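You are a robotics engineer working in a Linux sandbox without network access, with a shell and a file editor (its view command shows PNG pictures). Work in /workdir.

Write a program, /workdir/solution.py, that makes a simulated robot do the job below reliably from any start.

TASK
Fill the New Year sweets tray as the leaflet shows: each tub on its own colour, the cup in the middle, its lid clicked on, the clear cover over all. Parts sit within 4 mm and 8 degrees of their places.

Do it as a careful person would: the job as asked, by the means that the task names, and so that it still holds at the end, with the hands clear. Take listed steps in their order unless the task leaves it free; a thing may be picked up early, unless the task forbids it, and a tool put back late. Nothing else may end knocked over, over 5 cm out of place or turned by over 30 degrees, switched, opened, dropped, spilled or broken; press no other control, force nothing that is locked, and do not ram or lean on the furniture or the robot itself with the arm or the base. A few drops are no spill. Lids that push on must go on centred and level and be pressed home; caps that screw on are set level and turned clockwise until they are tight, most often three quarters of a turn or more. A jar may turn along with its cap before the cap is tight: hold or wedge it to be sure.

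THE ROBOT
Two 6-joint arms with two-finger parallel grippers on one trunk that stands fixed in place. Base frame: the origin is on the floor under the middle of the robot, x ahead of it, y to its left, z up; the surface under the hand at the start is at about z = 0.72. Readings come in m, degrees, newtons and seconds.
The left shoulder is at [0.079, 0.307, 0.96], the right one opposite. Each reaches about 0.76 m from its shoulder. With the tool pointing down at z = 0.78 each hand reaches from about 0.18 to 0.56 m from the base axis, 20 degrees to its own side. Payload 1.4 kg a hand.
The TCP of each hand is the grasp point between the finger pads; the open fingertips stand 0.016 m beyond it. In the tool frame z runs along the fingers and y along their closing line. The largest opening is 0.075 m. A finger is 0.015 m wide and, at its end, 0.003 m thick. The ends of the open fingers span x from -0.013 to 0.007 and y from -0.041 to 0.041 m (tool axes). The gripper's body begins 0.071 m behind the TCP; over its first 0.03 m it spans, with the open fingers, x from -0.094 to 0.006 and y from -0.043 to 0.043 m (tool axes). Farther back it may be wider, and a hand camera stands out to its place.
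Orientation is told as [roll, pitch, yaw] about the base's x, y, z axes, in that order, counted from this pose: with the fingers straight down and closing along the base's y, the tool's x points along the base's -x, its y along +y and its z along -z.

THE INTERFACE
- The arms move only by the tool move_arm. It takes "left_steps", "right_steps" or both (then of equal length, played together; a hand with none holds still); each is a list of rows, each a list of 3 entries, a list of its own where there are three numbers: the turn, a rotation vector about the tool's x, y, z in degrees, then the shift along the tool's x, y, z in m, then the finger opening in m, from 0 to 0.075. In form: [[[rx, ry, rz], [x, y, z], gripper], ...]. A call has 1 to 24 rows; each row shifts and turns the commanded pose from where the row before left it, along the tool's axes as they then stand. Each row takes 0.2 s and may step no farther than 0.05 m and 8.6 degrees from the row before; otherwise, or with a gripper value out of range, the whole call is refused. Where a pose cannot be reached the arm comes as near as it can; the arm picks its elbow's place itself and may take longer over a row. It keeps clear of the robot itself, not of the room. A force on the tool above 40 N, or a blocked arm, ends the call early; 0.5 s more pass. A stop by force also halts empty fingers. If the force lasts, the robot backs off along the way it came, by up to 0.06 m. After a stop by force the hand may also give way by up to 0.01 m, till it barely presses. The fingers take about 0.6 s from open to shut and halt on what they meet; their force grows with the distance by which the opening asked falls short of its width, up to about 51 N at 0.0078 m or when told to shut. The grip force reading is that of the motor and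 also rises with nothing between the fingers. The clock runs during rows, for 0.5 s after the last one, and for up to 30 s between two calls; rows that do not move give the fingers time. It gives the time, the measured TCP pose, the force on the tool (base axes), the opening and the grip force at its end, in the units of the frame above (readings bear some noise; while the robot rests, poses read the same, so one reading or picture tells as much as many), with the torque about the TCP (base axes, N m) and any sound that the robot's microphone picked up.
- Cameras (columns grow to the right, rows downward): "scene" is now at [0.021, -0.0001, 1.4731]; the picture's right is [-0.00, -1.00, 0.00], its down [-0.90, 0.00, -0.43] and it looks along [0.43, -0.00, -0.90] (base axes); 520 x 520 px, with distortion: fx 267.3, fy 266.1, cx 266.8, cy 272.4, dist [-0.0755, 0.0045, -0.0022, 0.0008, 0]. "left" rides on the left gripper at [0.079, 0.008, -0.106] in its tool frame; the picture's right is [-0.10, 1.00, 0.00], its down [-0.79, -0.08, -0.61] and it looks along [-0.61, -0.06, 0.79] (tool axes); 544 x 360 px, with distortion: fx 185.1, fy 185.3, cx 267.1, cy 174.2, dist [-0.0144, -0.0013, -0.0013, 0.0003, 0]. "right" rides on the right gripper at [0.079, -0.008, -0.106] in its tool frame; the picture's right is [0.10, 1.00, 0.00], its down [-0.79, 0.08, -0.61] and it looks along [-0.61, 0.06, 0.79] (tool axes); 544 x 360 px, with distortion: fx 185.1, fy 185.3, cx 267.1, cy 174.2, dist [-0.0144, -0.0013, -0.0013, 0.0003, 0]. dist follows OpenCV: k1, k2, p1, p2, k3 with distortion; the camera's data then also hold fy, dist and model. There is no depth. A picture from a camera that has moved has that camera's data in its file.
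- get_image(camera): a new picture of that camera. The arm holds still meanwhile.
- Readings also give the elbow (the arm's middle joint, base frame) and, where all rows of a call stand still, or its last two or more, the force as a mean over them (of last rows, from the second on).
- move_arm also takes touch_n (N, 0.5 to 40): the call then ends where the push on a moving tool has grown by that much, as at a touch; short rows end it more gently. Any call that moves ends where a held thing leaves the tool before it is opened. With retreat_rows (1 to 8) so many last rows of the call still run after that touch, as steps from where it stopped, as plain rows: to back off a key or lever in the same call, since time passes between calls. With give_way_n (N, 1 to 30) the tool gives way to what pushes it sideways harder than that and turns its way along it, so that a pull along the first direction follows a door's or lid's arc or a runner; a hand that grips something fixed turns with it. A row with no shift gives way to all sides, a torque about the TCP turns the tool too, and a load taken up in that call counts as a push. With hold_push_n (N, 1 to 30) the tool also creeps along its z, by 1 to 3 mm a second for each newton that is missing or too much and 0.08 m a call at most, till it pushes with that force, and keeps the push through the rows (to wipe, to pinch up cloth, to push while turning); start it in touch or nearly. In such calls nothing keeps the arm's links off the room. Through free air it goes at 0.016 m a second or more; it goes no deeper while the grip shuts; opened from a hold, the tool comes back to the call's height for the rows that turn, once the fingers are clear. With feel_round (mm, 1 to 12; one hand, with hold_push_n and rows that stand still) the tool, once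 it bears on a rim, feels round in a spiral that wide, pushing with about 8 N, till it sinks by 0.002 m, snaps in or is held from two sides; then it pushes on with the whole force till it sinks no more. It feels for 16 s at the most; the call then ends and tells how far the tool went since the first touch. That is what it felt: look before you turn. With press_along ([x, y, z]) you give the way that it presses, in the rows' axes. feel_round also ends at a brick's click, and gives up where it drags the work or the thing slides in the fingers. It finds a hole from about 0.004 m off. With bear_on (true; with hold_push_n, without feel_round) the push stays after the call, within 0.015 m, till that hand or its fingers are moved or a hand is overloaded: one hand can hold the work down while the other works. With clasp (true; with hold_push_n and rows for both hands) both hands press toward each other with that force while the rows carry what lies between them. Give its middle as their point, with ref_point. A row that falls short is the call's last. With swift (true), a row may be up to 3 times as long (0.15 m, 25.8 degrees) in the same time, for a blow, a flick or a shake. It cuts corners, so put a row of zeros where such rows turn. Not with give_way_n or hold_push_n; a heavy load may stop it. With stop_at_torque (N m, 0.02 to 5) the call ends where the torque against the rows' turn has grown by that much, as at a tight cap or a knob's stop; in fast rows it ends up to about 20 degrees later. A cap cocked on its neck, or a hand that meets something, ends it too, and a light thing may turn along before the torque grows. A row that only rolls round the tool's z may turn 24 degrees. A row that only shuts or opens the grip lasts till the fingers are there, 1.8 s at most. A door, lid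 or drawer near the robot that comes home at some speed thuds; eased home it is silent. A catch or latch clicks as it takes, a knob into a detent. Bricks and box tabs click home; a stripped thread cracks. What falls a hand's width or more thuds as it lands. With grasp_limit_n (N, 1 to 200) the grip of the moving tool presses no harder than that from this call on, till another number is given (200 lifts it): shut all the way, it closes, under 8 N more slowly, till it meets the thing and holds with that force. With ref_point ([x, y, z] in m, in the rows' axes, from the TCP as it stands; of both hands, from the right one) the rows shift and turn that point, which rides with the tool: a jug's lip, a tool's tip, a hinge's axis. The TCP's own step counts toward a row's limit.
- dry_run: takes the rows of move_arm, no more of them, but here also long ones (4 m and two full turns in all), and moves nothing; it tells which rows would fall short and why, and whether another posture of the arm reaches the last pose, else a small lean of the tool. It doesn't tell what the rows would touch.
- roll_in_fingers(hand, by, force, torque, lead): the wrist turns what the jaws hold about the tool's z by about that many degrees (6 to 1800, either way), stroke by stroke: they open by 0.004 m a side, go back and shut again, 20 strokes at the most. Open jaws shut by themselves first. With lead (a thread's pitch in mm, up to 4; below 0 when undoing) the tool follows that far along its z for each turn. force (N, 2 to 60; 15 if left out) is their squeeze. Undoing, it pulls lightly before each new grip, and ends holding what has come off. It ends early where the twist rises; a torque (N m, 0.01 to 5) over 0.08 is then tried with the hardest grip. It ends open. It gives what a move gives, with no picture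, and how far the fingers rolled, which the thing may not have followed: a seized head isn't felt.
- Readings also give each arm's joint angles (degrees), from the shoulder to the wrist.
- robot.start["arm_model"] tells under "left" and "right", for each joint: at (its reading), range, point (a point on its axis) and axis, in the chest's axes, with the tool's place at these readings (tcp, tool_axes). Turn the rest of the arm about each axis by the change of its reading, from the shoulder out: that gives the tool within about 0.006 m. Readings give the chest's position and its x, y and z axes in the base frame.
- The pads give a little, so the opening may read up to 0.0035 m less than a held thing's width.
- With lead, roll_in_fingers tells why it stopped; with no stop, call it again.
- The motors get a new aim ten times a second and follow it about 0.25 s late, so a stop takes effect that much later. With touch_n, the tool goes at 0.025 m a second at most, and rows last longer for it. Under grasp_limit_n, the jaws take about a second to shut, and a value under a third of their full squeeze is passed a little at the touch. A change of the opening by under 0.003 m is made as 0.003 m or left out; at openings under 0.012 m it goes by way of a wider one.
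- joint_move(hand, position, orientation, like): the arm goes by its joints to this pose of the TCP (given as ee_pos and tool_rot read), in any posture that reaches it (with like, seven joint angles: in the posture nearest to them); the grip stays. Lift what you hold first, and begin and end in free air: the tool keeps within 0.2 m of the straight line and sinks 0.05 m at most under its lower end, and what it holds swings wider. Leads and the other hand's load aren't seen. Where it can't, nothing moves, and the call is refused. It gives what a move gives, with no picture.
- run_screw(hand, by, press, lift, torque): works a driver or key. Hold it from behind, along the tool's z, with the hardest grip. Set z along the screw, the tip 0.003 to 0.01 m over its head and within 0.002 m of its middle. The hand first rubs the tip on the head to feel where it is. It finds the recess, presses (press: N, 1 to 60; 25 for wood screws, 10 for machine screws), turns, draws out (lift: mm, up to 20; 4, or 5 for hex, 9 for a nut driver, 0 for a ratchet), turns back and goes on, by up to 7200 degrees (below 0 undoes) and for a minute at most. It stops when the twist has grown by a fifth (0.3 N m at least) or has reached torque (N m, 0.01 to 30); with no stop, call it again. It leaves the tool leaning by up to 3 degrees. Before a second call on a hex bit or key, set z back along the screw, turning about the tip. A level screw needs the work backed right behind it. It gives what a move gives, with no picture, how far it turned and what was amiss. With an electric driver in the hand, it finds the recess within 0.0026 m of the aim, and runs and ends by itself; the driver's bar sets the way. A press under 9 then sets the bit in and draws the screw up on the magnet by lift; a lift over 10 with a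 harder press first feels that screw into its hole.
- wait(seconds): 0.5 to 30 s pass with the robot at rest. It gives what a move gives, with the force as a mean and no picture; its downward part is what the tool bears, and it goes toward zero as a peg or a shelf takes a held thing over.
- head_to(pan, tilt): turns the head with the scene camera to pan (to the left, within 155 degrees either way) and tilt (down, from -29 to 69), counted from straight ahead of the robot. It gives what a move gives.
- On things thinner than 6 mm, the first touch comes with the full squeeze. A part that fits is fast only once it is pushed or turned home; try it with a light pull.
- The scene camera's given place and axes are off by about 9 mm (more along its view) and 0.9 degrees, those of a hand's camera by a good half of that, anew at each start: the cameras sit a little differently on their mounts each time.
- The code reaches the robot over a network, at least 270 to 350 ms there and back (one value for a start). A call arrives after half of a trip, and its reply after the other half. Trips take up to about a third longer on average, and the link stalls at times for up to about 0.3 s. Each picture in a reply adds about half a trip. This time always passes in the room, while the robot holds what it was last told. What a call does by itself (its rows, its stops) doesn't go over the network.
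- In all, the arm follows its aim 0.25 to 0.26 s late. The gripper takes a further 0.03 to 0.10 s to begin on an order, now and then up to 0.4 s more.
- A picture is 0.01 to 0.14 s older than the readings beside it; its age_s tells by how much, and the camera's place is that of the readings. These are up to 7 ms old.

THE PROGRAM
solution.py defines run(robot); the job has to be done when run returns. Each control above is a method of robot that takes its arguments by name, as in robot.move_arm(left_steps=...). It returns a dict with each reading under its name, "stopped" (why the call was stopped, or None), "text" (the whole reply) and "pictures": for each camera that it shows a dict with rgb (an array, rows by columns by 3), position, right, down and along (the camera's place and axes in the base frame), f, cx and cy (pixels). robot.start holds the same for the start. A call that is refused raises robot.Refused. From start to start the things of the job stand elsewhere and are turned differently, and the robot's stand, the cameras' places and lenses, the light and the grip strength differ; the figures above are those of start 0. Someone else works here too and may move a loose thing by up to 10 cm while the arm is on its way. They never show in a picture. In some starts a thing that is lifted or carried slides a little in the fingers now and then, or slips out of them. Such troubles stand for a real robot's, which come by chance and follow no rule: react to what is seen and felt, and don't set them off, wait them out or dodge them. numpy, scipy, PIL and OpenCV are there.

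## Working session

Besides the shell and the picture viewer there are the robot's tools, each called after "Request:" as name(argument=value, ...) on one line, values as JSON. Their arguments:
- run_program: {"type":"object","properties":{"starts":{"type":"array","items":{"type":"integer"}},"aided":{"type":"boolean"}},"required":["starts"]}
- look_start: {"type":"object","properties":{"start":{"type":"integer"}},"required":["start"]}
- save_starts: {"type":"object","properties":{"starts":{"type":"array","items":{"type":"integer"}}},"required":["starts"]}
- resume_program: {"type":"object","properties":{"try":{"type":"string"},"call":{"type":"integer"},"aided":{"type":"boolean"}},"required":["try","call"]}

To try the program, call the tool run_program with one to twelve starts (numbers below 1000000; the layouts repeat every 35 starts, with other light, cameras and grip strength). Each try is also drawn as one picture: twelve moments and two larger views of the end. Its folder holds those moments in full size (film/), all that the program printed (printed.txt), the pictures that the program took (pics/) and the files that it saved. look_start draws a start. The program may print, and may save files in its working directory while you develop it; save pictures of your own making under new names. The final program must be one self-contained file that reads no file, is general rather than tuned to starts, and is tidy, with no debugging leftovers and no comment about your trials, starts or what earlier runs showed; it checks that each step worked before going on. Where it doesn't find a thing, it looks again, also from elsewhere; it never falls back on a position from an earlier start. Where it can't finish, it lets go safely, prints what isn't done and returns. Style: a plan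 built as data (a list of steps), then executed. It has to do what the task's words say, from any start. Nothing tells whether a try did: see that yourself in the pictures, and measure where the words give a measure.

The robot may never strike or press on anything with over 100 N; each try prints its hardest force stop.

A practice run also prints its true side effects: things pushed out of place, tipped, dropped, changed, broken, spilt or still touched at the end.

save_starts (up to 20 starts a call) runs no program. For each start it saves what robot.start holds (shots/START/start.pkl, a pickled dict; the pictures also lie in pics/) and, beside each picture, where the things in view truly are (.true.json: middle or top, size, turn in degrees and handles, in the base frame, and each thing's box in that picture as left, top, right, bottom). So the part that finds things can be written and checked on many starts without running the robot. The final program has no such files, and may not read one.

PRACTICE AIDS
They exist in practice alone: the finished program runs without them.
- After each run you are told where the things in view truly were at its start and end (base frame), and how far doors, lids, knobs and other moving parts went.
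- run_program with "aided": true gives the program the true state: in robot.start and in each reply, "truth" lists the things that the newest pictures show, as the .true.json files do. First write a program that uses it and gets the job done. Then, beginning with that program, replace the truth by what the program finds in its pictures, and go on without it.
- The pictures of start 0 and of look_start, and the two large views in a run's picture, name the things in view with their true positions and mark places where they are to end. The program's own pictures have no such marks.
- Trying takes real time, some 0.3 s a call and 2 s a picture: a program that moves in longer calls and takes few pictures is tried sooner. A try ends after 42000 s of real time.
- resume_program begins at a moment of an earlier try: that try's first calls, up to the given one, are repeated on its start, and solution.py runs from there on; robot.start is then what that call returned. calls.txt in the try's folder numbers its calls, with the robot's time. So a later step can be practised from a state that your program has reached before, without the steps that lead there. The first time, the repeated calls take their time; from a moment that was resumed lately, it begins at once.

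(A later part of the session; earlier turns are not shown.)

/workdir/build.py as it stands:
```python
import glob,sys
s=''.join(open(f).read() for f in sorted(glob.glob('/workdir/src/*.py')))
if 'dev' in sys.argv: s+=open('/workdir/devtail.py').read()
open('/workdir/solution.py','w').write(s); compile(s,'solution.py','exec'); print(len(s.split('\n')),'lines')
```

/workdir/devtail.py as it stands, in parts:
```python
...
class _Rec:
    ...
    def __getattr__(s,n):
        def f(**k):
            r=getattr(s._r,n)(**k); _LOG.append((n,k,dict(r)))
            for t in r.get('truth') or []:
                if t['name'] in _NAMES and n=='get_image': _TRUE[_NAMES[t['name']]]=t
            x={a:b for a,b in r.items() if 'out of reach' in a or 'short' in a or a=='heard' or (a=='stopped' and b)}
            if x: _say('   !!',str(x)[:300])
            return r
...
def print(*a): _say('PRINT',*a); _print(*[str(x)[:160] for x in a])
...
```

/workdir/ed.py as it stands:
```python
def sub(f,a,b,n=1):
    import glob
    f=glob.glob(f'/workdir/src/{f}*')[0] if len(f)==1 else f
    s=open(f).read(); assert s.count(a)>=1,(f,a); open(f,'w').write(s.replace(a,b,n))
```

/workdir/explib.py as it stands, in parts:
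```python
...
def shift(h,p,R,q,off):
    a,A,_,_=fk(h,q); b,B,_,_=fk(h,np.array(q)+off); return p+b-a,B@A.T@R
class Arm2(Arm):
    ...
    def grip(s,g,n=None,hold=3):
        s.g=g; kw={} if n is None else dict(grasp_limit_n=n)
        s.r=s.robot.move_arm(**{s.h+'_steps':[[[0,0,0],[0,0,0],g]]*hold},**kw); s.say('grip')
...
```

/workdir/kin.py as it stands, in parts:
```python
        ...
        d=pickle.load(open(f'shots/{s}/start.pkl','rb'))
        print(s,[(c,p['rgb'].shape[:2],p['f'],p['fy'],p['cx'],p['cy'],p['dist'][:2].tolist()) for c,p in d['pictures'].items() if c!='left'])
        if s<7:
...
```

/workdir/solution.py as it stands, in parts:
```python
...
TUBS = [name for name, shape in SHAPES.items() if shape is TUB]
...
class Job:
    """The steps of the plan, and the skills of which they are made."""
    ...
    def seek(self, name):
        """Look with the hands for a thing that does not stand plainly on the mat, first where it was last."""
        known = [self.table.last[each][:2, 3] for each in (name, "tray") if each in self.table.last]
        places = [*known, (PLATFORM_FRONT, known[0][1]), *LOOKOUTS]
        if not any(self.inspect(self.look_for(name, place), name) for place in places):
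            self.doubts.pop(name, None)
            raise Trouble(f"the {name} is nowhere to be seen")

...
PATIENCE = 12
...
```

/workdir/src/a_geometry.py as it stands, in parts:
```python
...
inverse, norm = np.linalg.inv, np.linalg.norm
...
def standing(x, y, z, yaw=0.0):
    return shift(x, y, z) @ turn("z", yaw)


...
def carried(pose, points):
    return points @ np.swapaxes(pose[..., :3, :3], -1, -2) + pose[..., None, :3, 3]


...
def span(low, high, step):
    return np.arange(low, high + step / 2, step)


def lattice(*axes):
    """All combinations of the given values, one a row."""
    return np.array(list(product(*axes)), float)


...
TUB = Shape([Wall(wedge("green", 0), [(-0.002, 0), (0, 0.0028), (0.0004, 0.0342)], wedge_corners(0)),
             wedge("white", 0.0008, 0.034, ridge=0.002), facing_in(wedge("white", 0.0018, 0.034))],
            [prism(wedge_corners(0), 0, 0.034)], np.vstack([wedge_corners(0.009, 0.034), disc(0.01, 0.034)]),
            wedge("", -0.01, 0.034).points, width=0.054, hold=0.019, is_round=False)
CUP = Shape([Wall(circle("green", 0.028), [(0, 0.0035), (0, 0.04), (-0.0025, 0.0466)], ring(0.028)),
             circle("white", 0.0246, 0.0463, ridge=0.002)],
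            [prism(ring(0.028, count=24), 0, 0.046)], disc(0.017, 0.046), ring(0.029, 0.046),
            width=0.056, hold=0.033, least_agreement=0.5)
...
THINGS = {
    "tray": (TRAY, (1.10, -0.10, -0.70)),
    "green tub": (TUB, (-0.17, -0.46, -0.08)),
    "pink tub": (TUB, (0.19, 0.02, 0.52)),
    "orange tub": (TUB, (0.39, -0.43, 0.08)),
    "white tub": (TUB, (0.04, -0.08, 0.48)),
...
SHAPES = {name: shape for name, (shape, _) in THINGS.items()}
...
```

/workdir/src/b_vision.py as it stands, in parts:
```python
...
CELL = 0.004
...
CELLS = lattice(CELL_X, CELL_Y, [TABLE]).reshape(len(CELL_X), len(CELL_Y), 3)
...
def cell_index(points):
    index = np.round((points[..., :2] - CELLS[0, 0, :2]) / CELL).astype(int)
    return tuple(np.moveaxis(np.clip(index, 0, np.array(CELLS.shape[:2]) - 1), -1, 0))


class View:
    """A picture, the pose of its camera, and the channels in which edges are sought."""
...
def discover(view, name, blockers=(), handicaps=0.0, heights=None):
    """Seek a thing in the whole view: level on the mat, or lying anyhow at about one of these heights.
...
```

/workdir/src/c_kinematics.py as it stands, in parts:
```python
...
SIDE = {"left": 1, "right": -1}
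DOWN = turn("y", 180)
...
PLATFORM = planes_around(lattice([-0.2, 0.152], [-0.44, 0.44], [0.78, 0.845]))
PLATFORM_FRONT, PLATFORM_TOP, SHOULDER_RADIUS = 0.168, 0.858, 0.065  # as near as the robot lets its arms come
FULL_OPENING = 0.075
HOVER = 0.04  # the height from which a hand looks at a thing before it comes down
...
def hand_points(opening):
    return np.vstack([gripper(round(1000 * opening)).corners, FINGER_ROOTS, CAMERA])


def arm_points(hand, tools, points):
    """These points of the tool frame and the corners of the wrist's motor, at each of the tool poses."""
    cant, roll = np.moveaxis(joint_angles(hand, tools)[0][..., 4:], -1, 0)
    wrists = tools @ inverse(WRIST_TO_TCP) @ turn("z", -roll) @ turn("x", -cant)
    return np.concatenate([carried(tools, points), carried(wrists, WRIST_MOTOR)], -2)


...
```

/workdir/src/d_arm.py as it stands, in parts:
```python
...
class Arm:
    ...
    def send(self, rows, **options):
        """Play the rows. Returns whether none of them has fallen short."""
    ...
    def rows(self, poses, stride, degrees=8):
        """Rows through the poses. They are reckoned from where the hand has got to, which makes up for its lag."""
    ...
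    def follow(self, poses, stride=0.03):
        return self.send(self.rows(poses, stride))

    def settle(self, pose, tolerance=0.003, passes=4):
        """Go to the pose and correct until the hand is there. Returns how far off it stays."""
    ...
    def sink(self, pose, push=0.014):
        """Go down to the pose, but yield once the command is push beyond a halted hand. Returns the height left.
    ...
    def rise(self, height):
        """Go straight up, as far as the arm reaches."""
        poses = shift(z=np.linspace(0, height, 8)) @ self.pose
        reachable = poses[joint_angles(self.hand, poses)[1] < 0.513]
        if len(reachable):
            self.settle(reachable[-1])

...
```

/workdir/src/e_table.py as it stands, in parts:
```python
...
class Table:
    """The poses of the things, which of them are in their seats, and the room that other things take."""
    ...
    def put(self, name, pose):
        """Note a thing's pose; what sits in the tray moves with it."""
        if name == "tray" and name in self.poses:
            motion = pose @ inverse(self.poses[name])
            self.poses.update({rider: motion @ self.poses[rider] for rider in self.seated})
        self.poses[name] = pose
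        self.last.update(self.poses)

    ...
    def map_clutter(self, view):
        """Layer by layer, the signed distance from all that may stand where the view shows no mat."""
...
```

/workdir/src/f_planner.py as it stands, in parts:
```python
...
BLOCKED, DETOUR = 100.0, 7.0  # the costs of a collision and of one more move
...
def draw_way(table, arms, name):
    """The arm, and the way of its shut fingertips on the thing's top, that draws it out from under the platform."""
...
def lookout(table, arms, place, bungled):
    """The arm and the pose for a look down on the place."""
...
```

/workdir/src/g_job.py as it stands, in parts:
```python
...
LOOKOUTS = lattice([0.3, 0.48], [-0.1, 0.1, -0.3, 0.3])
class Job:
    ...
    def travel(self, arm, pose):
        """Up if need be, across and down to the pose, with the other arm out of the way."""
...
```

View /workdir/v/a.png

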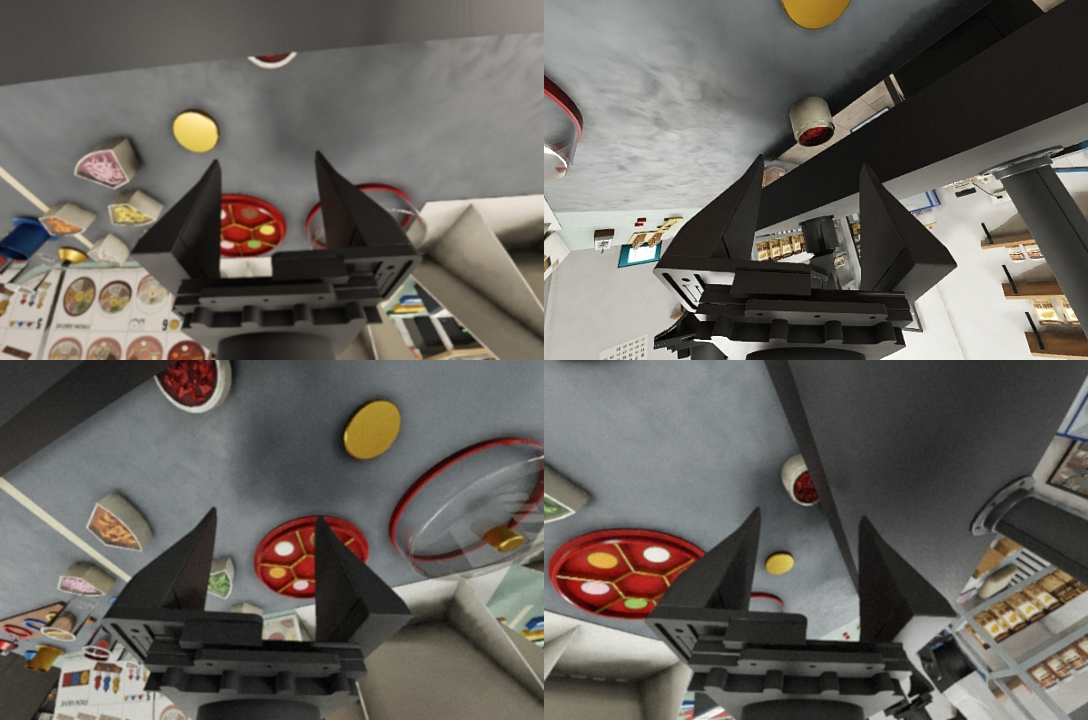

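```bash
cd /workdir && cat src/b_vision.py
```

```text
# ---------------------------------------------------------------- seeing

CELL = 0.004
CELL_X, CELL_Y = span(0.16, 0.88, CELL), span(-0.68, 0.68, CELL)
CELLS = lattice(CELL_X, CELL_Y, [TABLE]).reshape(len(CELL_X), len(CELL_Y), 3)

# How far a fit may move a thing that stands level, may lie anyhow, or is held.
UPRIGHT = (0.005, 0.005, 0.001, 0.4, 0.4, 5)
ANYHOW = (0.005, 0.005, 0.005, 4, 4, 5)
HELD = (0.0007, 0.002, 0.001, 1.5, 1, 1.5)


def cell_index(points):
    index = np.round((points[..., :2] - CELLS[0, 0, :2]) / CELL).astype(int)
    return tuple(np.moveaxis(np.clip(index, 0, np.array(CELLS.shape[:2]) - 1), -1, 0))


class View:
    """A picture, the pose of its camera, and the channels in which edges are sought."""

    def __init__(self, picture):
        self.picture = picture
        self.pose = shift(*picture["position"])
        axes = np.array([picture["right"], picture["down"], picture["along"]]).T
        self.pose[:3, :3] = Rotation.from_matrix(axes).as_matrix()
        self.rgb = cv2.GaussianBlur(picture["rgb"].astype(np.float32), (0, 0), 0.6)
        level = cv2.GaussianBlur(self.rgb.max(-1), (0, 0), 10) + 25
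        red, green, blue = self.colours = np.moveaxis(self.rgb, -1, 0) / level
        self.channels = {"white": 1.2 * np.minimum(green, blue), "green": 1.5 * green, "dark": -green,
                         "red": 1.5 * (red - green), "gold": 2 * (green - blue)}
        du, dv = (cv2.Sobel(np.log(self.rgb + 25), -1, *order) / 8 for order in ((1, 0), (0, 1)))
        self.gradients = [part.sum(-1) for part in (du * du - dv * dv, 2 * du * dv, du * du + dv * dv)]
        self.blockers = []

    @property
    def eye(self):
        return self.pose[:3, 3]

    def pixels(self, points):
        local = (points - self.eye) @ self.pose[:3, :3]
        depth = np.maximum(local[..., 2], 1e-3)
        x, y = np.clip(local[..., 0] / depth, -2, 2), np.clip(local[..., 1] / depth, -2, 2)
        lens = self.picture
        k1, k2, p1, p2, k3 = lens["dist"]
        rr = x * x + y * y
        radial = 1 + rr * (k1 + rr * (k2 + rr * k3))
        u = x * radial + 2 * p1 * x * y + p2 * (rr + 2 * x * x)
        v = y * radial + 2 * p2 * x * y + p1 * (rr + 2 * y * y)
        return np.stack([lens["f"] * u + lens["cx"], lens["fy"] * v + lens["cy"]], -1)

    def shows(self, points, blockers=()):
        """Which points lie in the picture with nothing in front of them."""
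        pixels = self.pixels(points)
        inside = ((pixels > 4) & (pixels < np.array(self.rgb.shape[1::-1]) - 5)).all(-1)
        return inside & unhidden(self.eye, points, [*self.blockers, *blockers])

    def raw_tints(self, points):
        pixels = self.pixels(points)
        red, green, blue = (np.log(sample(self.rgb[..., k], pixels) + 12) for k in range(3))
        return np.stack([red - green, blue - green, (red + green + blue) / 3], -1)

    @cached_property
    def mat(self):
        """For each cell of the table: whether it shows the bare mat, and the mat's tint round it."""
        tints, shown = cv2.GaussianBlur(self.raw_tints(CELLS), (0, 0), 1), self.shows(CELLS)
        greys = tints[shown & (np.abs(CELLS - [0.4, 0, TABLE]) < [0.18, 0.4, 1]).all(-1)][::5]
        greys = greys[(np.abs(greys[:, :2]) < 0.3).all(1) & (greys[:, 2] > 4.2)]
        if len(greys) < 20:
            raise Trouble("the mat is not in view")
        alike = norm((greys[:, None] - greys[::10]) / [0.03, 0.03, 0.15], axis=-1) < 1
        local = usual = greys[alike[:, alike.sum(0).argmax()]].mean(0)
        for darker, brighter in ((0.5, 0.2), (0.4, 0.17)):
            off = tints - local
            grey = (norm(off[..., :2], axis=-1) < 0.08) & (off[..., 2] > -darker) & (off[..., 2] < brighter)
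            patches, _ = ndimage.label(ndimage.binary_opening(grey & shown))
            bare = (patches > 0) & (np.bincount(patches.ravel())[patches] * CELL ** 2 > 0.004)
            share = cv2.GaussianBlur(bare * 1.0, (0, 0), 0.05 / CELL)[..., None]
            local = usual + cv2.GaussianBlur(bare[..., None] * (tints - usual), (0, 0), 0.05 / CELL) / (share + 0.01)
        return bare, local

    def tints(self, points):
        return self.raw_tints(points) - self.mat[1][cell_index(points)]

    def traced(self, edge, poses):
        """An edge's points in the base frame, their pixels and the outward normals there."""
        points = carried(poses, edge.points)
        axes = np.swapaxes(poses[..., :3, :3], -1, -2)
        pixels = self.pixels(points)
        normal = unit(self.pixels(points + 1e-4 * edge.along @ axes) - pixels)[..., ::-1] * [1, -1]
        side = ((self.pixels(points + 1e-4 * edge.outward @ axes) - pixels) * normal).sum(-1)
        return points, pixels, normal * np.sign(side)[..., None]

    def contrast(self, edge, pixels, normal, points, slack=0.0):
        """How strongly the picture shows that kind of edge at these pixels."""
        reach = normal * (1.0 + slack)
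        if edge.channel == "any":
            return norm([sample(part, pixels - reach) - sample(part, pixels + reach) for part in self.colours], axis=0)
        channel = self.channels[edge.channel]
        if not edge.ridge:
            return sample(channel, pixels - reach) - sample(channel, pixels + reach)
        width = edge.ridge * self.picture["f"] / norm(points - self.eye, axis=-1)
        reach = normal * (np.maximum(0.8 * width, 1.8) + slack)[..., None]
        sides = sample(channel, pixels - reach), sample(channel, pixels + reach)
        return 1.5 * (sample(channel, pixels) - 0.3 * np.maximum(*sides) - 0.35 * (sides[0] + sides[1]))


def sample(image, pixels):
    return ndimage.map_coordinates(image, [pixels[..., 1], pixels[..., 0]], order=1, mode="nearest")


def scores(view, shape, poses, blockers=(), slack=0.0, least_seen=0.3):
    """For each pose, how well the picture shows the shape's edges there: about 0 to 1.

    Half of it is for the kind of edge, half for its direction; slack widens both, in pixels.
    It falls off where less than the share least_seen of the edges is in sight.
    """
    straight_on, aslant, strength = (cv2.GaussianBlur(part, (0, 0), 0.7 + 0.5 * slack) for part in view.gradients)
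    results = []
    for batch in np.array_split(poses, len(poses) // 1000 + 1):
        total, count, most = 0.0, 0.0, 0
        for edge in shape.edges(carried(inverse(batch), view.eye[None])[:, 0]):
            points, pixels, normal = view.traced(edge, batch)
            seen, (u, v) = view.shows(points, blockers), np.moveaxis(normal, -1, 0)
            kind = np.tanh(view.contrast(edge, pixels, normal, points, slack) / 0.2)
            direction = sample(straight_on, pixels) * (u * u - v * v) + sample(aslant, pixels) * 2 * u * v
            total = total + ((kind + direction / (sample(strength, pixels) + 0.002)) / 2 * seen).sum(-1)
            count, most = count + seen.sum(-1), most + seen.shape[-1]
        results.append(total / np.maximum(count, least_seen * most))
    return np.concatenate(results)


def search(view, shape, pose, reach, step, yaws=(0,), heights=(0,), blockers=()):
    """The best of the poses within reach of this one, turned by those yaws and raised by those heights."""
    dx, dy, dz, yaw = lattice(span(-reach, reach, step), span(-reach, reach, step), heights, yaws).T
    poses = shift(dx, dy, dz) @ pose @ turn("z", yaw)
    slack = 0.4 * step * view.picture["f"] / norm(pose[:3, 3] - view.eye)
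    return poses[np.argmax(scores(view, shape, poses, blockers, slack))]


def edge_hits(view, shape, pose, reach, blockers):
    """Per visible model point: its place on the thing, and the nearest edge's pixel, normal and weight."""
    offsets = span(-reach, reach, 0.25)
    hits = []
    for edge in shape.edges(carried(inverse(pose), view.eye[None])[0]):
        points, pixels, normal = view.traced(edge, pose)
        track = pixels[:, None] + offsets[:, None] * normal[:, None]
        response = view.contrast(edge, track, normal[:, None], points[:, None])
        peak = np.zeros(response.shape, bool)
        peak[:, 1:-1] = (response[:, 1:-1] >= response[:, :-2]) & (response[:, 1:-1] > response[:, 2:])
        merit = np.where(peak, np.clip(response, 0, 0.6), 0) * np.exp(-0.5 * (offsets / (0.7 * reach)) ** 2)
        rows, best = np.arange(len(points)), merit.argmax(1)
        weight = np.where(peak[rows, best], np.clip((response[rows, best] - 0.04) / 0.1, 0, 1), 0)
        seen = view.shows(points, blockers)
        hits.append([edge.points[seen], track[rows, best][seen], normal[seen], weight[seen]])
    return [np.concatenate(column) for column in zip(*hits)]


def fit(view, shape, pose, spread, blockers=(), reaches=(5, 3, 2, 2)):
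    """Move the shape onto its edges; spread says how far it may stray along and about its own axes.

    Returns the pose and the share of the visible edges that agree with it.
    """
    spread, change, first = np.array(spread), np.zeros(6), pose
    for reach in reaches:
        points, targets, normal, weight = edge_hits(view, shape, pose, reach, blockers)
        if weight.sum() < 8:
            return pose, 0.0

        def misses(amount):
            return ((view.pixels(carried(first @ nudged(shift(), amount * spread), points)) - targets) * normal).sum(-1)

        for _ in range(4):
            miss = misses(change)
            slope = np.stack([(misses(change + 1e-3 * axis) - miss) / 1e-3 for axis in np.eye(6)], 1)
            trust = weight / (1 + (miss / (0.3 * reach)) ** 2) / 0.8 ** 2
            change = change - np.linalg.solve(slope.T * trust @ slope + np.eye(6), slope.T @ (trust * miss) + change)
        pose = first @ nudged(shift(), change * spread)
    return pose, float(((np.abs(misses(change)) < 1.0) * weight).sum() / max(len(weight), 25))


def tint_errors(name, tints, shade=1.0):
    """How far tints lie from the thing's own, which bright light may pale; 1 is the usual limit.

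    In the shade of a hand, the brightness may be off by so many times more.
    """
    shape, own = THINGS[name]
    limits = {TUB: (0.12, 0.13, 0.3), CUP: (0.4, 0.2, 0.6), TRAY: (0.6, 0.3, 1.2)}.get(shape, (0.3, 0.55, 1.8))
    tints, own = (np.divide(values, limits) / [1, 1, shade] for values in (tints, own))
    return norm(tints - np.clip(tints @ own / (own @ own), 0.8, 1.05)[..., None] * own, axis=-1)


def has_own_colour(view, name, pose, blockers, shade=1.0):
    """Whether what is in sight of the thing's face, if anything, has its tint."""
    face = carried(pose, SHAPES[name].face)
    face = face[view.shows(face, blockers)]
    return not len(face) or tint_errors(name, np.median(view.tints(face), 0), shade) < 1.5


def stencil(shape, yaw):
    """A filter over the cells: the mean just outside the shape's face less the mean inside it."""
    size = int(shape.radius / CELL) + 7
    kernel = np.zeros((2 * size + 1, 2 * size + 1))
    for points, sign in ((shape.halo, 1), (shape.face, -1)):
        index = np.round(carried(turn("z", yaw), points)[:, :2] / CELL).astype(int) + size
        np.add.at(kernel, tuple(index.T), sign / len(points))
    return kernel


def merit(view, name, pose, blockers=()):
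    """How well the picture shows the thing at this pose, by its edges and its colour."""
    shape = SHAPES[name]
    tints = view.tints(carried(pose, shape.face))
    error = max(tint_errors(name, np.median(tints, 0)) - 0.6, 0) + (shape is LID) * 2 * tints[:, 2].std()
    return scores(view, shape, pose[None], blockers, least_seen=0.55)[0] - 0.5 * error


def shake(view, shape, pose, blockers):
    """Seek the pose of a thing that may lie askew: shake the best poses so far about their tops, less and less."""
    random, top = np.random.default_rng(0), shift(z=shape.face[:, 2].mean())
    poses = pose[None] @ top
    sight = unit(poses[0, :3, 3] - view.eye)
    for scale in (1, 0.7, 0.45, 0.25):
        poses, steps = poses[random.integers(len(poses), size=700)], scale * random.normal(size=(700, 7))
        poses[:, :3, 3] += 0.004 * steps[:, :3] + 0.012 * steps[:, 3:4] * sight
        poses[:, :3, :3] @= Rotation.from_rotvec(steps[:, 4:] * [11, 11, 7], degrees=True).as_matrix()
        feet = poses @ inverse(top)
        sunk = np.maximum(TABLE - 0.002 - carried(feet, shape.corners)[..., 2].min(-1), 0)
        poses = poses[np.argsort(30 * sunk - scores(view, shape, feet, blockers, 3 * scale, least_seen=0.9))[:20]]
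    return poses[0] @ inverse(top)


def discover(view, name, blockers=(), handicaps=0.0, heights=None):
    """Seek a thing in the whole view: level on the mat, or lying anyhow at about one of these heights.

    The handicaps of the cells count against it. Returns its likeliest pose, or None.
    """
    shape, places = SHAPES[name], CELLS + np.reshape(heights or [0], (-1, 1, 1, 1)) * UP
    raised, handicaps = places + UP * shape.face[:, 2].mean(), np.broadcast_to(handicaps, CELLS.shape[:2])
    yaws = {TUB: span(0, 350, 10), TRAY: span(-30, 25, 5)}.get(shape, [0.0])
    contrasts = np.array([np.max([cv2.filter2D(errors, -1, stencil(shape, yaw)) for yaw in yaws], 0)
                          for errors in np.minimum(tint_errors(name, view.tints(raised)), 1.6)]) * view.shows(raised)
    if not heights:
        contrasts *= np.minimum(cv2.GaussianBlur(view.mat[0] * 1.0, (0, 0), (shape.radius + 0.01) / CELL) / 0.3, 1)
    contrasts -= handicaps
    best, found = shape.least_merit + (0.2 if heights else 0.12), None
    for _ in range(10):
        peak = np.unravel_index(contrasts.argmax(), contrasts.shape)
        contrast = contrasts[peak]
        if contrast < 0.15 or best > shape.least_merit + 0.5:
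            break
        contrasts[peak[0]][norm(CELLS - CELLS[peak[1:]], axis=-1) < 0.035] = 0
        pose = search(view, shape, shift(*places[peak]), 0.0175, 0.0035, yaws, blockers=blockers)
        if heights:
            pose = shake(view, shape, pose, blockers)
        pose, _ = fit(view, shape, pose, ANYHOW if heights else UPRIGHT, blockers, reaches=(3, 2, 2))
        worth = merit(view, name, pose, blockers) + 0.3 * min(contrast, 0.6) - handicaps[peak[1:]]
        if worth > best:
            best, found = worth, pose
    return found
```

```bash
cd /workdir && python - <<'EOF'
from ed import sub
sub('b','span(0.16, 0.88, CELL)','span(0.108, 0.88, CELL)')
sub('e','''        taken = ndimage.binary_opening(~bare & ~ndimage.binary_dilation(known, iterations=2), iterations=3)
''','''        known = ndimage.binary_dilation(known, iterations=2) | (CELLS[..., 0] < PLATFORM_FRONT - 0.01)
        taken = ndimage.binary_opening(~bare & ~known, iterations=3)
''')
sub('e','''    def gaps(self, points, skipped, reach):''','''    def lookouts(self):
        """Places all over the mat, and well away from anything tall, for a hand to look down on."""
        places = lattice([0.3, 0.45], [-0.1, 0.1, -0.3, 0.3])
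        return list(places[self.room[(4, *cell_index(places))] > 0.09])

    def gaps(self, points, skipped, reach):''')
sub('g','''LOOKOUTS = lattice([0.3, 0.48], [-0.1, 0.1, -0.3, 0.3])


''','')
sub('g','''        pose, places = discover(view, "tray"), list(LOOKOUTS)
''','''        table.map_clutter(view)
        pose, places = discover(view, "tray"), table.lookouts()
''')
sub('g','*LOOKOUTS]','*self.table.lookouts()]')
sub('f','''    """The arm, and the way of its shut fingertips on the thing's top, that draws it out from under the platform."""
    shape, pose = SHAPES[name], table.poses[name]
    x, y, z = carried(pose, shape.face).mean(0)
''','''    """The arm and the way of its fingertips, beside the cup or on top of a lower thing, out from under the platform."""
    shape, pose = SHAPES[name], table.poses[name]
    x, y, z = carried(pose, shape.face).mean(0)
    z, opening = (z - 0.02, FULL_OPENING) if shape is CUP else (z, 0.0)
    short = max(PLATFORM_FRONT - 0.007 - x, 0)
''')
sub('f','standing(max(x, PLATFORM_FRONT - 0.005), y, z,','standing(x + short, y, z,')
sub('f','tools[:, :, 1:], 0.0, [name])','tools[:, :, 1:], opening, [name])')
sub('f','''    if costs.min() >= BLOCKED or x < PLATFORM_FRONT - 0.03:
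''','''    if costs.min() >= BLOCKED or short > (0.005 if shape is TUB else 0.016):  # it would tip, or slip away
''')
sub('g','''        """Draw a thing out from under the platform, with the shut fingertips resting on it."""
        arm, way = draw_way(self.table, list(self.arms.values()), name)
        arm.grip(0)
        self.travel(arm, shift(0.03, 0, 0.025) @ way[0])
        arm.follow([shift(z=0.02) @ way[0]])
        arm.sink(shift(z=way[0, 2, 3] - arm.pose[2, 3] - 0.008) @ arm.pose, push=0.008)
        motion = way[-1] @ inverse(way[0])
        arm.send(arm.rows([motion @ arm.pose], 0.006), hold_push_n=4, press_along=(-arm.pose[2, :3]).tolist())
        arm.rise(HOVER)
''','''        """Draw a thing out from under the platform: the tall cup in a grip, others under the shut fingertips."""
        arm, way = draw_way(self.table, list(self.arms.values()), name)
        motion = way[-1] @ inverse(way[0])
        self.travel(arm, shift(0.03, 0, HOVER) @ way[0])
        if name == "cup":
            arm.sink(shift(0.03) @ way[0])
            arm.settle(way[0], 0.002)
            arm.grip(0, CUP.force)
            arm.follow([motion @ arm.pose], 0.006)
            arm.grip(FULL_OPENING)
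        else:
            arm.grip(0)
            arm.settle(shift(z=0.02) @ way[0])
            arm.sink(shift(z=way[0, 2, 3] - arm.pose[2, 3] - 0.008) @ arm.pose, push=0.008)
            arm.send(arm.rows([motion @ arm.pose], 0.006), hold_push_n=4, press_along=(-arm.pose[2, :3]).tolist())
        arm.rise(HOVER)
''')
EOF
cat > t71.py <<'EOF'
from dev import *
import types,sys
# lookouts: which are kept, and how far the hand stays from the true leaflets, over three rounds of search
def boxgap(P,t):
    L=carried(inverse(standing(*t['centre'],t['yaw'])),P); d=np.abs(L)-np.array(t['size'])/2
    return (norm(np.maximum(d,0),axis=-1)+np.minimum(d.max(-1),0)).min()
for run in sorted(glob.glob('runs/03[2]_*/log.pkl')):
    st,L=pickle.load(open(run,'rb')); tr={}
    for n,k,r in L[:60]:
        for t in r.get('truth') or []: tr[t['name']]=t
    pic=[r['pictures']['scene'] for n,k,r in L if n=='get_image' and k['camera']=='scene'][1]
    v=View(pic); v.blockers=[PLATFORM]; T=Table()
    for n in THINGS:
        p=discover(v,n)
        if p is not None: T.put(n,p)
    T.map_clutter(v); print(run,len(T.poses),[p.tolist() for p in T.lookouts()])
    arms=[types.SimpleNamespace(hand=h,pose=standing(0.17,0.47*SIDE[h],0.93,50*SIDE[h])@DOWN) for h in SIDE]; B=[]
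    for rnd in range(8):
        o=[]
        for p in T.lookouts():
            a,t=lookout(T,arms,np.array([*p,.766]),B); B.append(t); P=arm_points(a.hand,t,hand_points(.075))
            o.append(f"{a.hand[0]}{1000*min(boxgap(P,x) for x in tr.values() if 'leaflet' in x['name']):.0f}")
        print('  ',*o)
EOF
OMP_NUM_THREADS=1 timeout 500 python t71.py
```

```text
runs/032_start21/log.pkl 10 [[0.3, -0.1], [0.3, 0.1], [0.3, 0.3], [0.45, -0.1], [0.45, 0.1], [0.45, -0.3]]
   r177 l144 l45 r70 l70 r85
   l188 r144 l35 r78 l101 r126
   r204 l115 l36 r108 l91 r85
   r184 l102 l75 r62 l77 r94
   l203 l101 l30 r67 l43 r145
   r204 r153 l24 l111 r111 r85
   r102 r144 l45 r70 l70 r126
   l141 l115 l35 r78 l101 r85
runs/032_start3/log.pkl 10 [[0.3, -0.1], [0.3, 0.1], [0.3, -0.3], [0.3, 0.3], [0.45, -0.1], [0.45, 0.1], [0.45, 0.3]]
   r206 l177 r251 l87 r54 l63 l47
   r188 l169 r267 l82 r107 l79 l63
   l213 r188 r225 l90 r82 l63 l80
   r208 l204 r220 l125 r93 l82 l72
   l243 r219 r241 l95 r124 l94 l69
   r212 l182 r251 l82 r54 r114 l47
   l150 r150 r198 l95 l125 l63 l63
   r206 l204 r267 l147 r107 l79 l80
```

```bash
cd /workdir && cat > shove.py <<'EOF'
_SHOVED=set(); _GOAL={'cup':0.153,'lid':0.153}
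def _shove(j,n):
    _SHOVED.add(n); t=j.table
    if n=='tub': n=min(TUBS,key=lambda m:t.poses[m][0,3]); PLAN.append(('place',n))
    j.seek(n); here=t.poses[n]; dx=here[0,3]-_GOAL.get(n,0.163)
    t.poses[n]=shift(-dx)@here
    try: arm,way=draw_way(t,list(j.arms.values()),n)
    finally: t.poses[n]=here
    a=shift(dx+0.004,0,0.02*(n=='cup'))@way[0]; arm.grip(0); j.travel(arm,shift(z=0.025)@a)
    arm.sink(shift(z=a[2,3]-arm.pose[2,3]-0.008)@arm.pose,push=0.008)
    arm.send(arm.rows([shift(-dx)@arm.pose],0.006),hold_push_n=4,press_along=(-arm.pose[2,:3]).tolist())
    arm.follow([shift(0.004,0,0.015)@arm.pose]); arm.follow([shift(0.04,0,0.03)@arm.pose]); arm.grip(FULL_OPENING); j.bungled.clear()
Job.shove=_shove
_isd=Job.is_done
Job.is_done=lambda j,a,n: n in _SHOVED if a=='shove' else _isd(j,a,n)
PLAN=[("calibrate","tray"),("shove","cup"),("place","cup"),("shove","lid"),("place","lid"),("click","lid"),("shove","tub")]; PATIENCE=4
EOF
python build.py dev && cat shove.py >> solution.py
```

```text
1739 lines
```

Request:
run_program(starts=[3,21], aided=true)

```text
start 3: the program ran to its end; ended at 1030 s after 302 calls; force stops 0; side effects: none; picture: runs/033_start3/film.png
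truly, at the start (base frame, m): lacquer sweets tray middle [0.469, 0.094, 0.729], turned -93.0 degrees; candied kumquat tub middle [0.397, -0.212, 0.737], turned 9.0 degrees; coconut ribbon tub middle [0.286, -0.05, 0.737], turned -157.0 degrees; pumpkin seed tub middle [0.481, -0.079, 0.737], turned -3.0 degrees; candied ginger tub middle [0.376, -0.069, 0.737], turned 3.0 degrees; candied tamarind tub middle [0.559, -0.085, 0.737], turned 10.0 degrees; lotus seed tub middle [0.508, -0.202, 0.737], turned 88.0 degrees; melon seed cup middle [0.254, 0.174, 0.743], turned 79.0 degrees; clear tray cover middle [0.464, 0.328, 0.759], turned -91.0 degrees; gold cup lid middle [0.253, 0.081, 0.725], turned -53.0 degrees; small coffee glass middle [0.387, -0.41, 0.759], turned -90.0 degrees; small coffee glass middle [0.475, -0.415, 0.759], turned -90.0 degrees; blue phin cup middle [0.44, -0.33, 0.75], turned -90.0 degrees; coffee serving board middle [0.415, -0.62, 0.729], turned -90.0 degrees; red phin cup middle [0.535, -0.515, 0.75], turned -90.0 degrees; small coffee glass middle [0.563, -0.42, 0.759], turned -90.0 degrees
truly, at the end (base frame, m): lacquer sweets tray middle [0.469, 0.094, 0.729], turned -93.0 degrees; candied kumquat tub middle [0.397, -0.212, 0.737], turned 9.0 degrees; coconut ribbon tub middle [0.286, -0.05, 0.737], turned -157.0 degrees; pumpkin seed tub middle [0.481, -0.079, 0.737], turned -3.0 degrees; candied ginger tub middle [0.376, -0.069, 0.737], turned 3.0 degrees; candied tamarind tub middle [0.559, -0.085, 0.737], turned 10.0 degrees; lotus seed tub middle [0.508, -0.202, 0.737], turned 88.0 degrees; melon seed cup middle [0.147, 0.175, 0.743], turned 80.0 degrees; clear tray cover middle [0.464, 0.328, 0.759], turned -91.0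 degrees; gold cup lid middle [0.253, 0.081, 0.725], turned -53.0 degrees; small coffee glass middle [0.387, -0.41, 0.759], turned -90.0 degrees; coffee serving board middle [0.415, -0.62, 0.729], turned -90.0 degrees; small coffee glass middle [0.475, -0.415, 0.759], turned -90.0 degrees; blue phin cup middle [0.44, -0.33, 0.75], turned -90.0 degrees; red phin cup middle [0.535, -0.515, 0.75], turned -90.0 degrees; mailer leaflet middle [0.517, 0.655, 0.853], turned 90.0 degrees
place cup: the cup is nowhere to be seen
place cup: the cup is nowhere to be seen
place cup: the cup is nowhere to be seen
place cup: the cup is nowhere to be seen
not done: place cup
not done: shove lid
not done: place lid
not done: click lid
not done: shove tub

start 21: the program ran to its end; ended at 778 s after 373 calls; force stops 0; side effects: phin glass1 tipped; phin glass1 was pushed out of place; picture: runs/033_start21/film.png
truly, at the start (base frame, m): lacquer sweets tray middle [0.451, -0.072, 0.729], turned -90.0 degrees; candied kumquat tub middle [0.259, -0.302, 0.737], turned 84.0 degrees; coconut ribbon tub middle [0.325, -0.464, 0.737], turned -32.0 degrees; pumpkin seed tub middle [0.41, -0.232, 0.737], turned 61.0 degrees; candied ginger tub middle [0.561, -0.374, 0.737], turned 178.0 degrees; candied tamarind tub middle [0.55, -0.253, 0.737], turned 3.0 degrees; lotus seed tub middle [0.446, -0.375, 0.737], turned 167.0 degrees; melon seed cup middle [0.283, -0.087, 0.743], turned -3.0 degrees; clear tray cover middle [0.427, 0.157, 0.759], turned -90.0 degrees; gold cup lid middle [0.271, 0.038, 0.725], turned -179.0 degrees; blue phin cup middle [0.44, -0.48, 0.75], turned -90.0 degrees; small coffee glass middle [0.387, -0.56, 0.759], turned -90.0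 degrees; gold phin lid middle [0.545, -0.48, 0.737], turned -90.0 degrees; small coffee glass middle [0.475, -0.565, 0.759], turned -90.0 degrees
truly, at the end (base frame, m): lacquer sweets tray middle [0.451, -0.072, 0.729], turned -90.0 degrees; candied kumquat tub middle [0.179, -0.304, 0.737], turned 87.0 degrees; coconut ribbon tub middle [0.325, -0.464, 0.737], turned -32.0 degrees; pumpkin seed tub middle [0.41, -0.232, 0.737], turned 61.0 degrees; candied ginger tub middle [0.561, -0.374, 0.737], turned 178.0 degrees; candied tamarind tub middle [0.55, -0.253, 0.737], turned 3.0 degrees; lotus seed tub middle [0.446, -0.375, 0.737], turned 167.0 degrees; melon seed cup middle [0.451, -0.071, 0.75], turned -85.0 degrees; clear tray cover middle [0.427, 0.157, 0.759], turned -90.0 degrees; gold cup lid middle [0.451, -0.071, 0.773], turned 146.0 degrees; small coffee glass middle [0.397, -0.567, 0.746], turned -173.0 degrees; blue phin cup middle [0.44, -0.48, 0.75], turned -90.0 degrees; brass clamp frame middle [0.183, 0.72, 0.732], turned -90.0 degrees; frame rest middle [0.183, 0.72, 0.725], turned -90.0 degrees; small coffee glass middle [0.475, -0.565, 0.759], turned -90.0 degrees; gold phin lid middle [0.545, -0.48, 0.737], turned -90.0 degrees
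place cup: stopped in row 24 (right hand): the held thing left the tool; the commanded pose is now the measured one
place orange tub: the mat is not in view
place orange tub: the mat is not in view
place orange tub: the mat is not in view
place orange tub: the mat is not in view
not done: place orange tub
```

```bash
cd /workdir && sed -n '/head /,$p' runs/033_start21/log.txt | grep -v "discover \(green\|pink\|white\|brown\|yellow\) tub\|discover cover\| tray \| grip " | cut -c1-170 | sed -n 2,110p; python - <<'EOF'
import pickle
st,L=pickle.load(open('runs/033_start21/log.pkl','rb'))
seen=set()
for i,(n,k,r) in enumerate(L):
    for t in r.get('truth') or []:
        if 'glass' in t['name']:
            s=(tuple(t['centre']),t['yaw'],t.get('tilt'),tuple(t['size']))
            if s not in seen: print(i+1,n,s,r.get('right_ee_pos'),r.get('right_tool_rot')); seen.add(s)
EOF
```

```text
[71]  discover orange tub err [-20.0, -8.8, -0.2] yaw -3.9 tilt 0.0/0 true [0.259, -0.302, 0.737] 84.0
[71]  discover cup err [-9.4, -9.9, 0.1] yaw 0.0 tilt 0.1/0 true [0.283, -0.087, 0.743] -3.0
[71]  discover lid err [-1.0, -7.4, 0.4] yaw 0.0 tilt 0.0/0 true [0.271, 0.038, 0.725] -179.0
[71] == survey t None cpu 43 seated 0 missing []
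[76]  look_for cup [273.7, -96.9]
[76]  measure cup True 0.97 err [-12.5, -9.0, 1.0] yaw 0.0 tilt 0.0/0 true [0.283, -0.087, 0.743] -3.0 
[77]    shut 0.0 45.1
[89]    sink [-0.5, -0.4, 5.6, -0.1, 0.4, -0.1] [-0.1, -0.4, 5.1]
[90]    pushed [164.7, -91.3, 783.8] [4.1, 0.6, 8.3]
[98]  discover cup None
[98] == survey t None cpu 45 seated 0 missing ['cup']
[103]  look_for cup [270.5, -96.0]
[103]  measure cup False 0.0 err [106.5, -6.0, 1.0] yaw 0.0 tilt 0.0/0 true [0.164, -0.09, 0.743] -5.0 
[103]  discover cup err [-12.6, -4.8, 1.4] yaw 0.0 tilt 6.2/0 true [0.164, -0.09, 0.743] -5.0
[103]  measure cup True 0.98 err [-12.7, -5.3, -0.8] yaw 0.0 tilt 5.8/0 true [0.164, -0.09, 0.743] -5.0 
[103] draw_out err [-12.7, -5.3, -0.8] yaw 0.0 tilt 5.8/0 true [0.164, -0.09, 0.743] -5.0
[117]    sink [-0.5, -0.8, -0.3, -0.2, 0.3, -0.1] [-1.9, -1.7, 2.3]
[120]    shut 0.0531 9.7
[126]  look_for cup [246.6, -177.5]
[126]  measure cup True 0.95 err [-16.9, -10.7, 3.8] yaw 0.0 tilt 2.6/0 true [0.263, -0.158, 0.743] -6.0 
[130] == survey t None cpu 50 seated 0 missing []
[130] plan cup seat right lean 0 cant 2 tilt 0 cost 1.5 pick [250.2, -166.1, 774.8] q [25.0, 10.0, 148.0, 20.0, 2.0, 98.0]
[136]  measure cup True 0.98 err [-14.7, -8.8, 1.1] yaw 0.0 tilt 0.2/0 true [0.263, -0.158, 0.743] -6.0 
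[137] plan cup seat right lean -5 cant -0 tilt 0 cost 0.7 pick [247.7, -165.3, 772.7] q [21.0, 14.0, 145.0, 21.0, -5.0, 87.0]
[146]    sink [1.3, 0.4, 1.2, 0.0, -0.3, 0.1] [0.2, 0.6, 0.8]
[147]    shut 0.0534 9.3
[151]    !! {'stopped': 'stopped in row 24 (right hand): the held thing left the tool; the commanded pose is now the measured one'}
[151] PRINT place cup: stopped in row 24 (right hand): the held thing left the tool; the commanded pose is now the measured one
[157]  discover cup None
[157] == survey t None cpu 53 seated 0 missing ['cup']
[161]  look_for cup [422.1, -99.3]
[161]  measure cup True 0.91 err [-11.2, -15.1, 0.4] yaw 0.0 tilt 0.4/0 true [0.429, -0.089, 0.762] 124.0 off [-21.2, -16.2, 13.5, -0.1, -0.5, -17.6]
[162] plan cup seat right lean 5 cant 0 tilt 0 cost 0.3 pick [416.4, -101.2, 790.9] q [25.0, 40.0, 95.0, 46.0, 5.0, 91.0]
[166]  measure cup True 0.96 err [-11.2, -16.0, 0.1] yaw 0.0 tilt 0.5/0 true [0.429, -0.089, 0.762] 124.0 
[167] plan cup seat right lean 5 cant -0 tilt 0 cost 0.2 pick [416.8, -102.3, 790.6] q [25.0, 40.0, 94.0, 46.0, 5.0, 91.0]
[175]    sink [-1.4, -0.7, -0.7, -0.1, 0.3, -0.1] [-2.8, -0.7, 0.6]
[176]    shut 0.0534 9.4
[190]    sink [-0.2, 0.1, 1.1, 0.2, 0.1, 0.0] [0.8, 0.1, -0.4]
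[195]  measure cup True 0.99 err [-9.7, -18.9, 1.2] yaw 0.0 tilt 0.1/0 true [0.45, -0.072, 0.75] -83.0 off [-0.7, -0.2, 1.7, -0.1, -0.1, 1.1]
[199] == survey t None cpu 59 seated 1 missing []
[204]  look_for lid [270.0, 30.6]
[204]  measure lid True 0.73 err [-4.1, -5.3, -0.0] yaw 0.0 tilt 0.0/0 true [0.271, 0.038, 0.725] -179.0 
[205]    shut 0.0 41.2
[215]    sink [-0.5, 0.2, 9.6, 0.2, 0.1, -0.0] [-0.2, 1.2, 6.5]
[216]    pushed [184.4, 33.1, 740.6] [4.0, 1.5, 8.0]
[225]  discover lid err [-1.9, -6.5, 0.4] yaw 0.0 tilt 0.0/0 true [0.243, 0.039, 0.725] -177.0
[225] == survey t None cpu 62 seated 1 missing []
[225] plan lid seat right lean -25 cant -0 tilt 0 cost 4.2 pick [241.6, 32.0, 741.1] q [44.0, 45.0, 110.0, 25.0, -25.0, 89.0]
[232]  measure lid True 1.0 err [-5.9, -6.6, 0.2] yaw 0.0 tilt 0.0/0 true [0.243, 0.039, 0.725] -177.0 
[233] plan lid seat right lean -25 cant -0 tilt 0 cost 3.3 pick [237.6, 31.8, 741.0] q [45.0, 45.0, 111.0, 24.0, -25.0, 90.0]
[243]    sink [1.1, 0.2, -0.1, 0.1, -0.1, -0.1] [-0.1, -0.4, 0.8]
[244]    shut 0.0563 13.7
[260]    sink [1.6, 0.4, 1.1, 0.5, -0.1, -0.1] [-3.0, -0.7, 3.7]
[265]  measure lid True 0.68 err [-11.7, -15.4, 4.8] yaw 0.0 tilt 1.5/0 true [0.451, -0.072, 0.774] 146.0 off [-0.1, 2.0, 7.4, -1.0, -1.8, -0.2]
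[269] == survey t None cpu 67 seated 2 missing []
[270]    shut 0.0 37.8
[280]    sink [-1.8, -0.7, -1.6, 0.0, 0.1, 0.1] [0.0, 1.1, 1.9]
[286]    !! {'heard': 'snap'}
[293] == survey t None cpu 69 seated 2 missing []
[298]  look_for orange tub [239.0, -310.8]
[298]  measure orange tub True 0.98 err [-25.7, -10.0, 1.2] yaw -2.5 tilt 0.1/0 true [0.259, -0.302, 0.737] 84.0 
[299]    shut 0.0 40.6
[311]    sink [-0.9, -0.2, 5.7, 0.2, 0.6, 0.1] [0.4, -0.4, 7.0]
[312]    pushed [159.1, -308.0, 772.5] [3.3, 0.6, 9.1]
[320]  discover orange tub err [198.0, -358.4, 0.0] yaw 25.0 tilt 0.0/0 true [0.179, -0.304, 0.737] 87.0
[320] == survey t None cpu 90 seated 2 missing []
[320] plan orange tub seat right lean 5 cant -0 tilt 8 cost 13.8 pick [379.8, -661.3, 757.6] q [-52.0, 58.0, 69.0, 54.0, 5.0, 106.0]
[324]  measure orange tub False 0.22 err [198.0, -358.4, 0.0] yaw 25.0 tilt 0.0/0 true [0.179, -0.304, 0.737] 87.0 
[324] PRINT place orange tub: the mat is not in view
[329]  discover orange tub err [195.7, -359.8, 0.1] yaw 25.2 tilt 0.1/0 true [0.179, -0.304, 0.737] 87.0
[329] == survey t None cpu 112 seated 2 missing []
[329] plan orange tub seat right lean 5 cant -0 tilt 8 cost 19.0 pick [377.4, -662.7, 757.6] q [-52.0, 58.0, 69.0, 54.0, 5.0, 106.0]
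[336]  measure orange tub False 0.18 err [195.7, -359.8, 0.1] yaw 25.2 tilt 0.1/0 true [0.179, -0.304, 0.737] 87.0 
[336] PRINT place orange tub: the mat is not in view
[341]  discover orange tub None
[341] == survey t None cpu 129 seated 2 missing ['orange tub']
[346]  look_for orange tub [374.7, -663.7]
[346]  measure orange tub False 0.26 err [195.7, -359.8, 0.1] yaw 25.2 tilt 0.1/0 true [0.179, -0.304, 0.737] 87.0 
[346] PRINT place orange tub: the mat is not in view
[350]  discover orange tub None
[350] == survey t None cpu 154 seated 2 missing ['orange tub']
[355]  look_for orange tub [374.7, -663.7]
[355]  measure orange tub False 0.12 err [195.7, -359.8, 0.1] yaw 25.2 tilt 0.1/0 true [0.179, -0.304, 0.737] 87.0 
[355]  discover orange tub None
[363]  look_for orange tub [439.8, -89.0]
[363]  measure orange tub False 0.0 err [195.7, -359.8, 0.1] yaw 25.2 tilt 0.1/0 true [0.179, -0.304, 0.737] 87.0 
[363]  discover orange tub None
[369]  look_for orange tub [168.0, -663.7]
[369]  measure orange tub False 0.23 err [195.7, -359.8, 0.1] yaw 25.2 tilt 0.1/0 true [0.179, -0.304, 0.737] 87.0 
[369] PRINT place orange tub: the mat is not in view
[373]  discover orange tub None
[373] == survey t None cpu 241 seated 2 missing ['orange tub']
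[373] PRINT not done: place orange tub
1 get_image ((0.387, -0.56, 0.759), -90.0, 0, (0.058, 0.058, 0.078)) None None
1 get_image ((0.475, -0.565, 0.759), -90.0, 0, (0.058, 0.058, 0.078)) None None
15 move_arm ((0.563, -0.57, 0.759), -90.0, 0, (0.058, 0.058, 0.078)) [0.1695, -0.469, 0.93] [0.1, 0.2, -50.1]
331 move_arm ((0.402, -0.575, 0.765), -93.0, 28, (0.058, 0.058, 0.078)) [0.4128, -0.6679, 0.8168] [7.1, -1.7, -154.7]
332 move_arm ((0.404, -0.577, 0.765), -94.0, 32, (0.058, 0.058, 0.078)) [0.4155, -0.672, 0.815] [7.8, -1.5, -155.3]
333 move_arm ((0.392, -0.56, 0.754), -158.0, 72, (0.058, 0.058, 0.078)) [0.4035, -0.649, 0.7859] [1.2, -3.6, -154.3]
334 move_arm ((0.396, -0.566, 0.747), -172.0, 86, (0.058, 0.058, 0.078)) [0.4091, -0.6582, 0.8012] [4.0, -2.4, -154.1]
335 move_arm ((0.397, -0.567, 0.746), -173.0, 87, (0.058, 0.058, 0.078)) [0.4088, -0.6626, 0.8064] [4.7, -2.2, -154.8]
```

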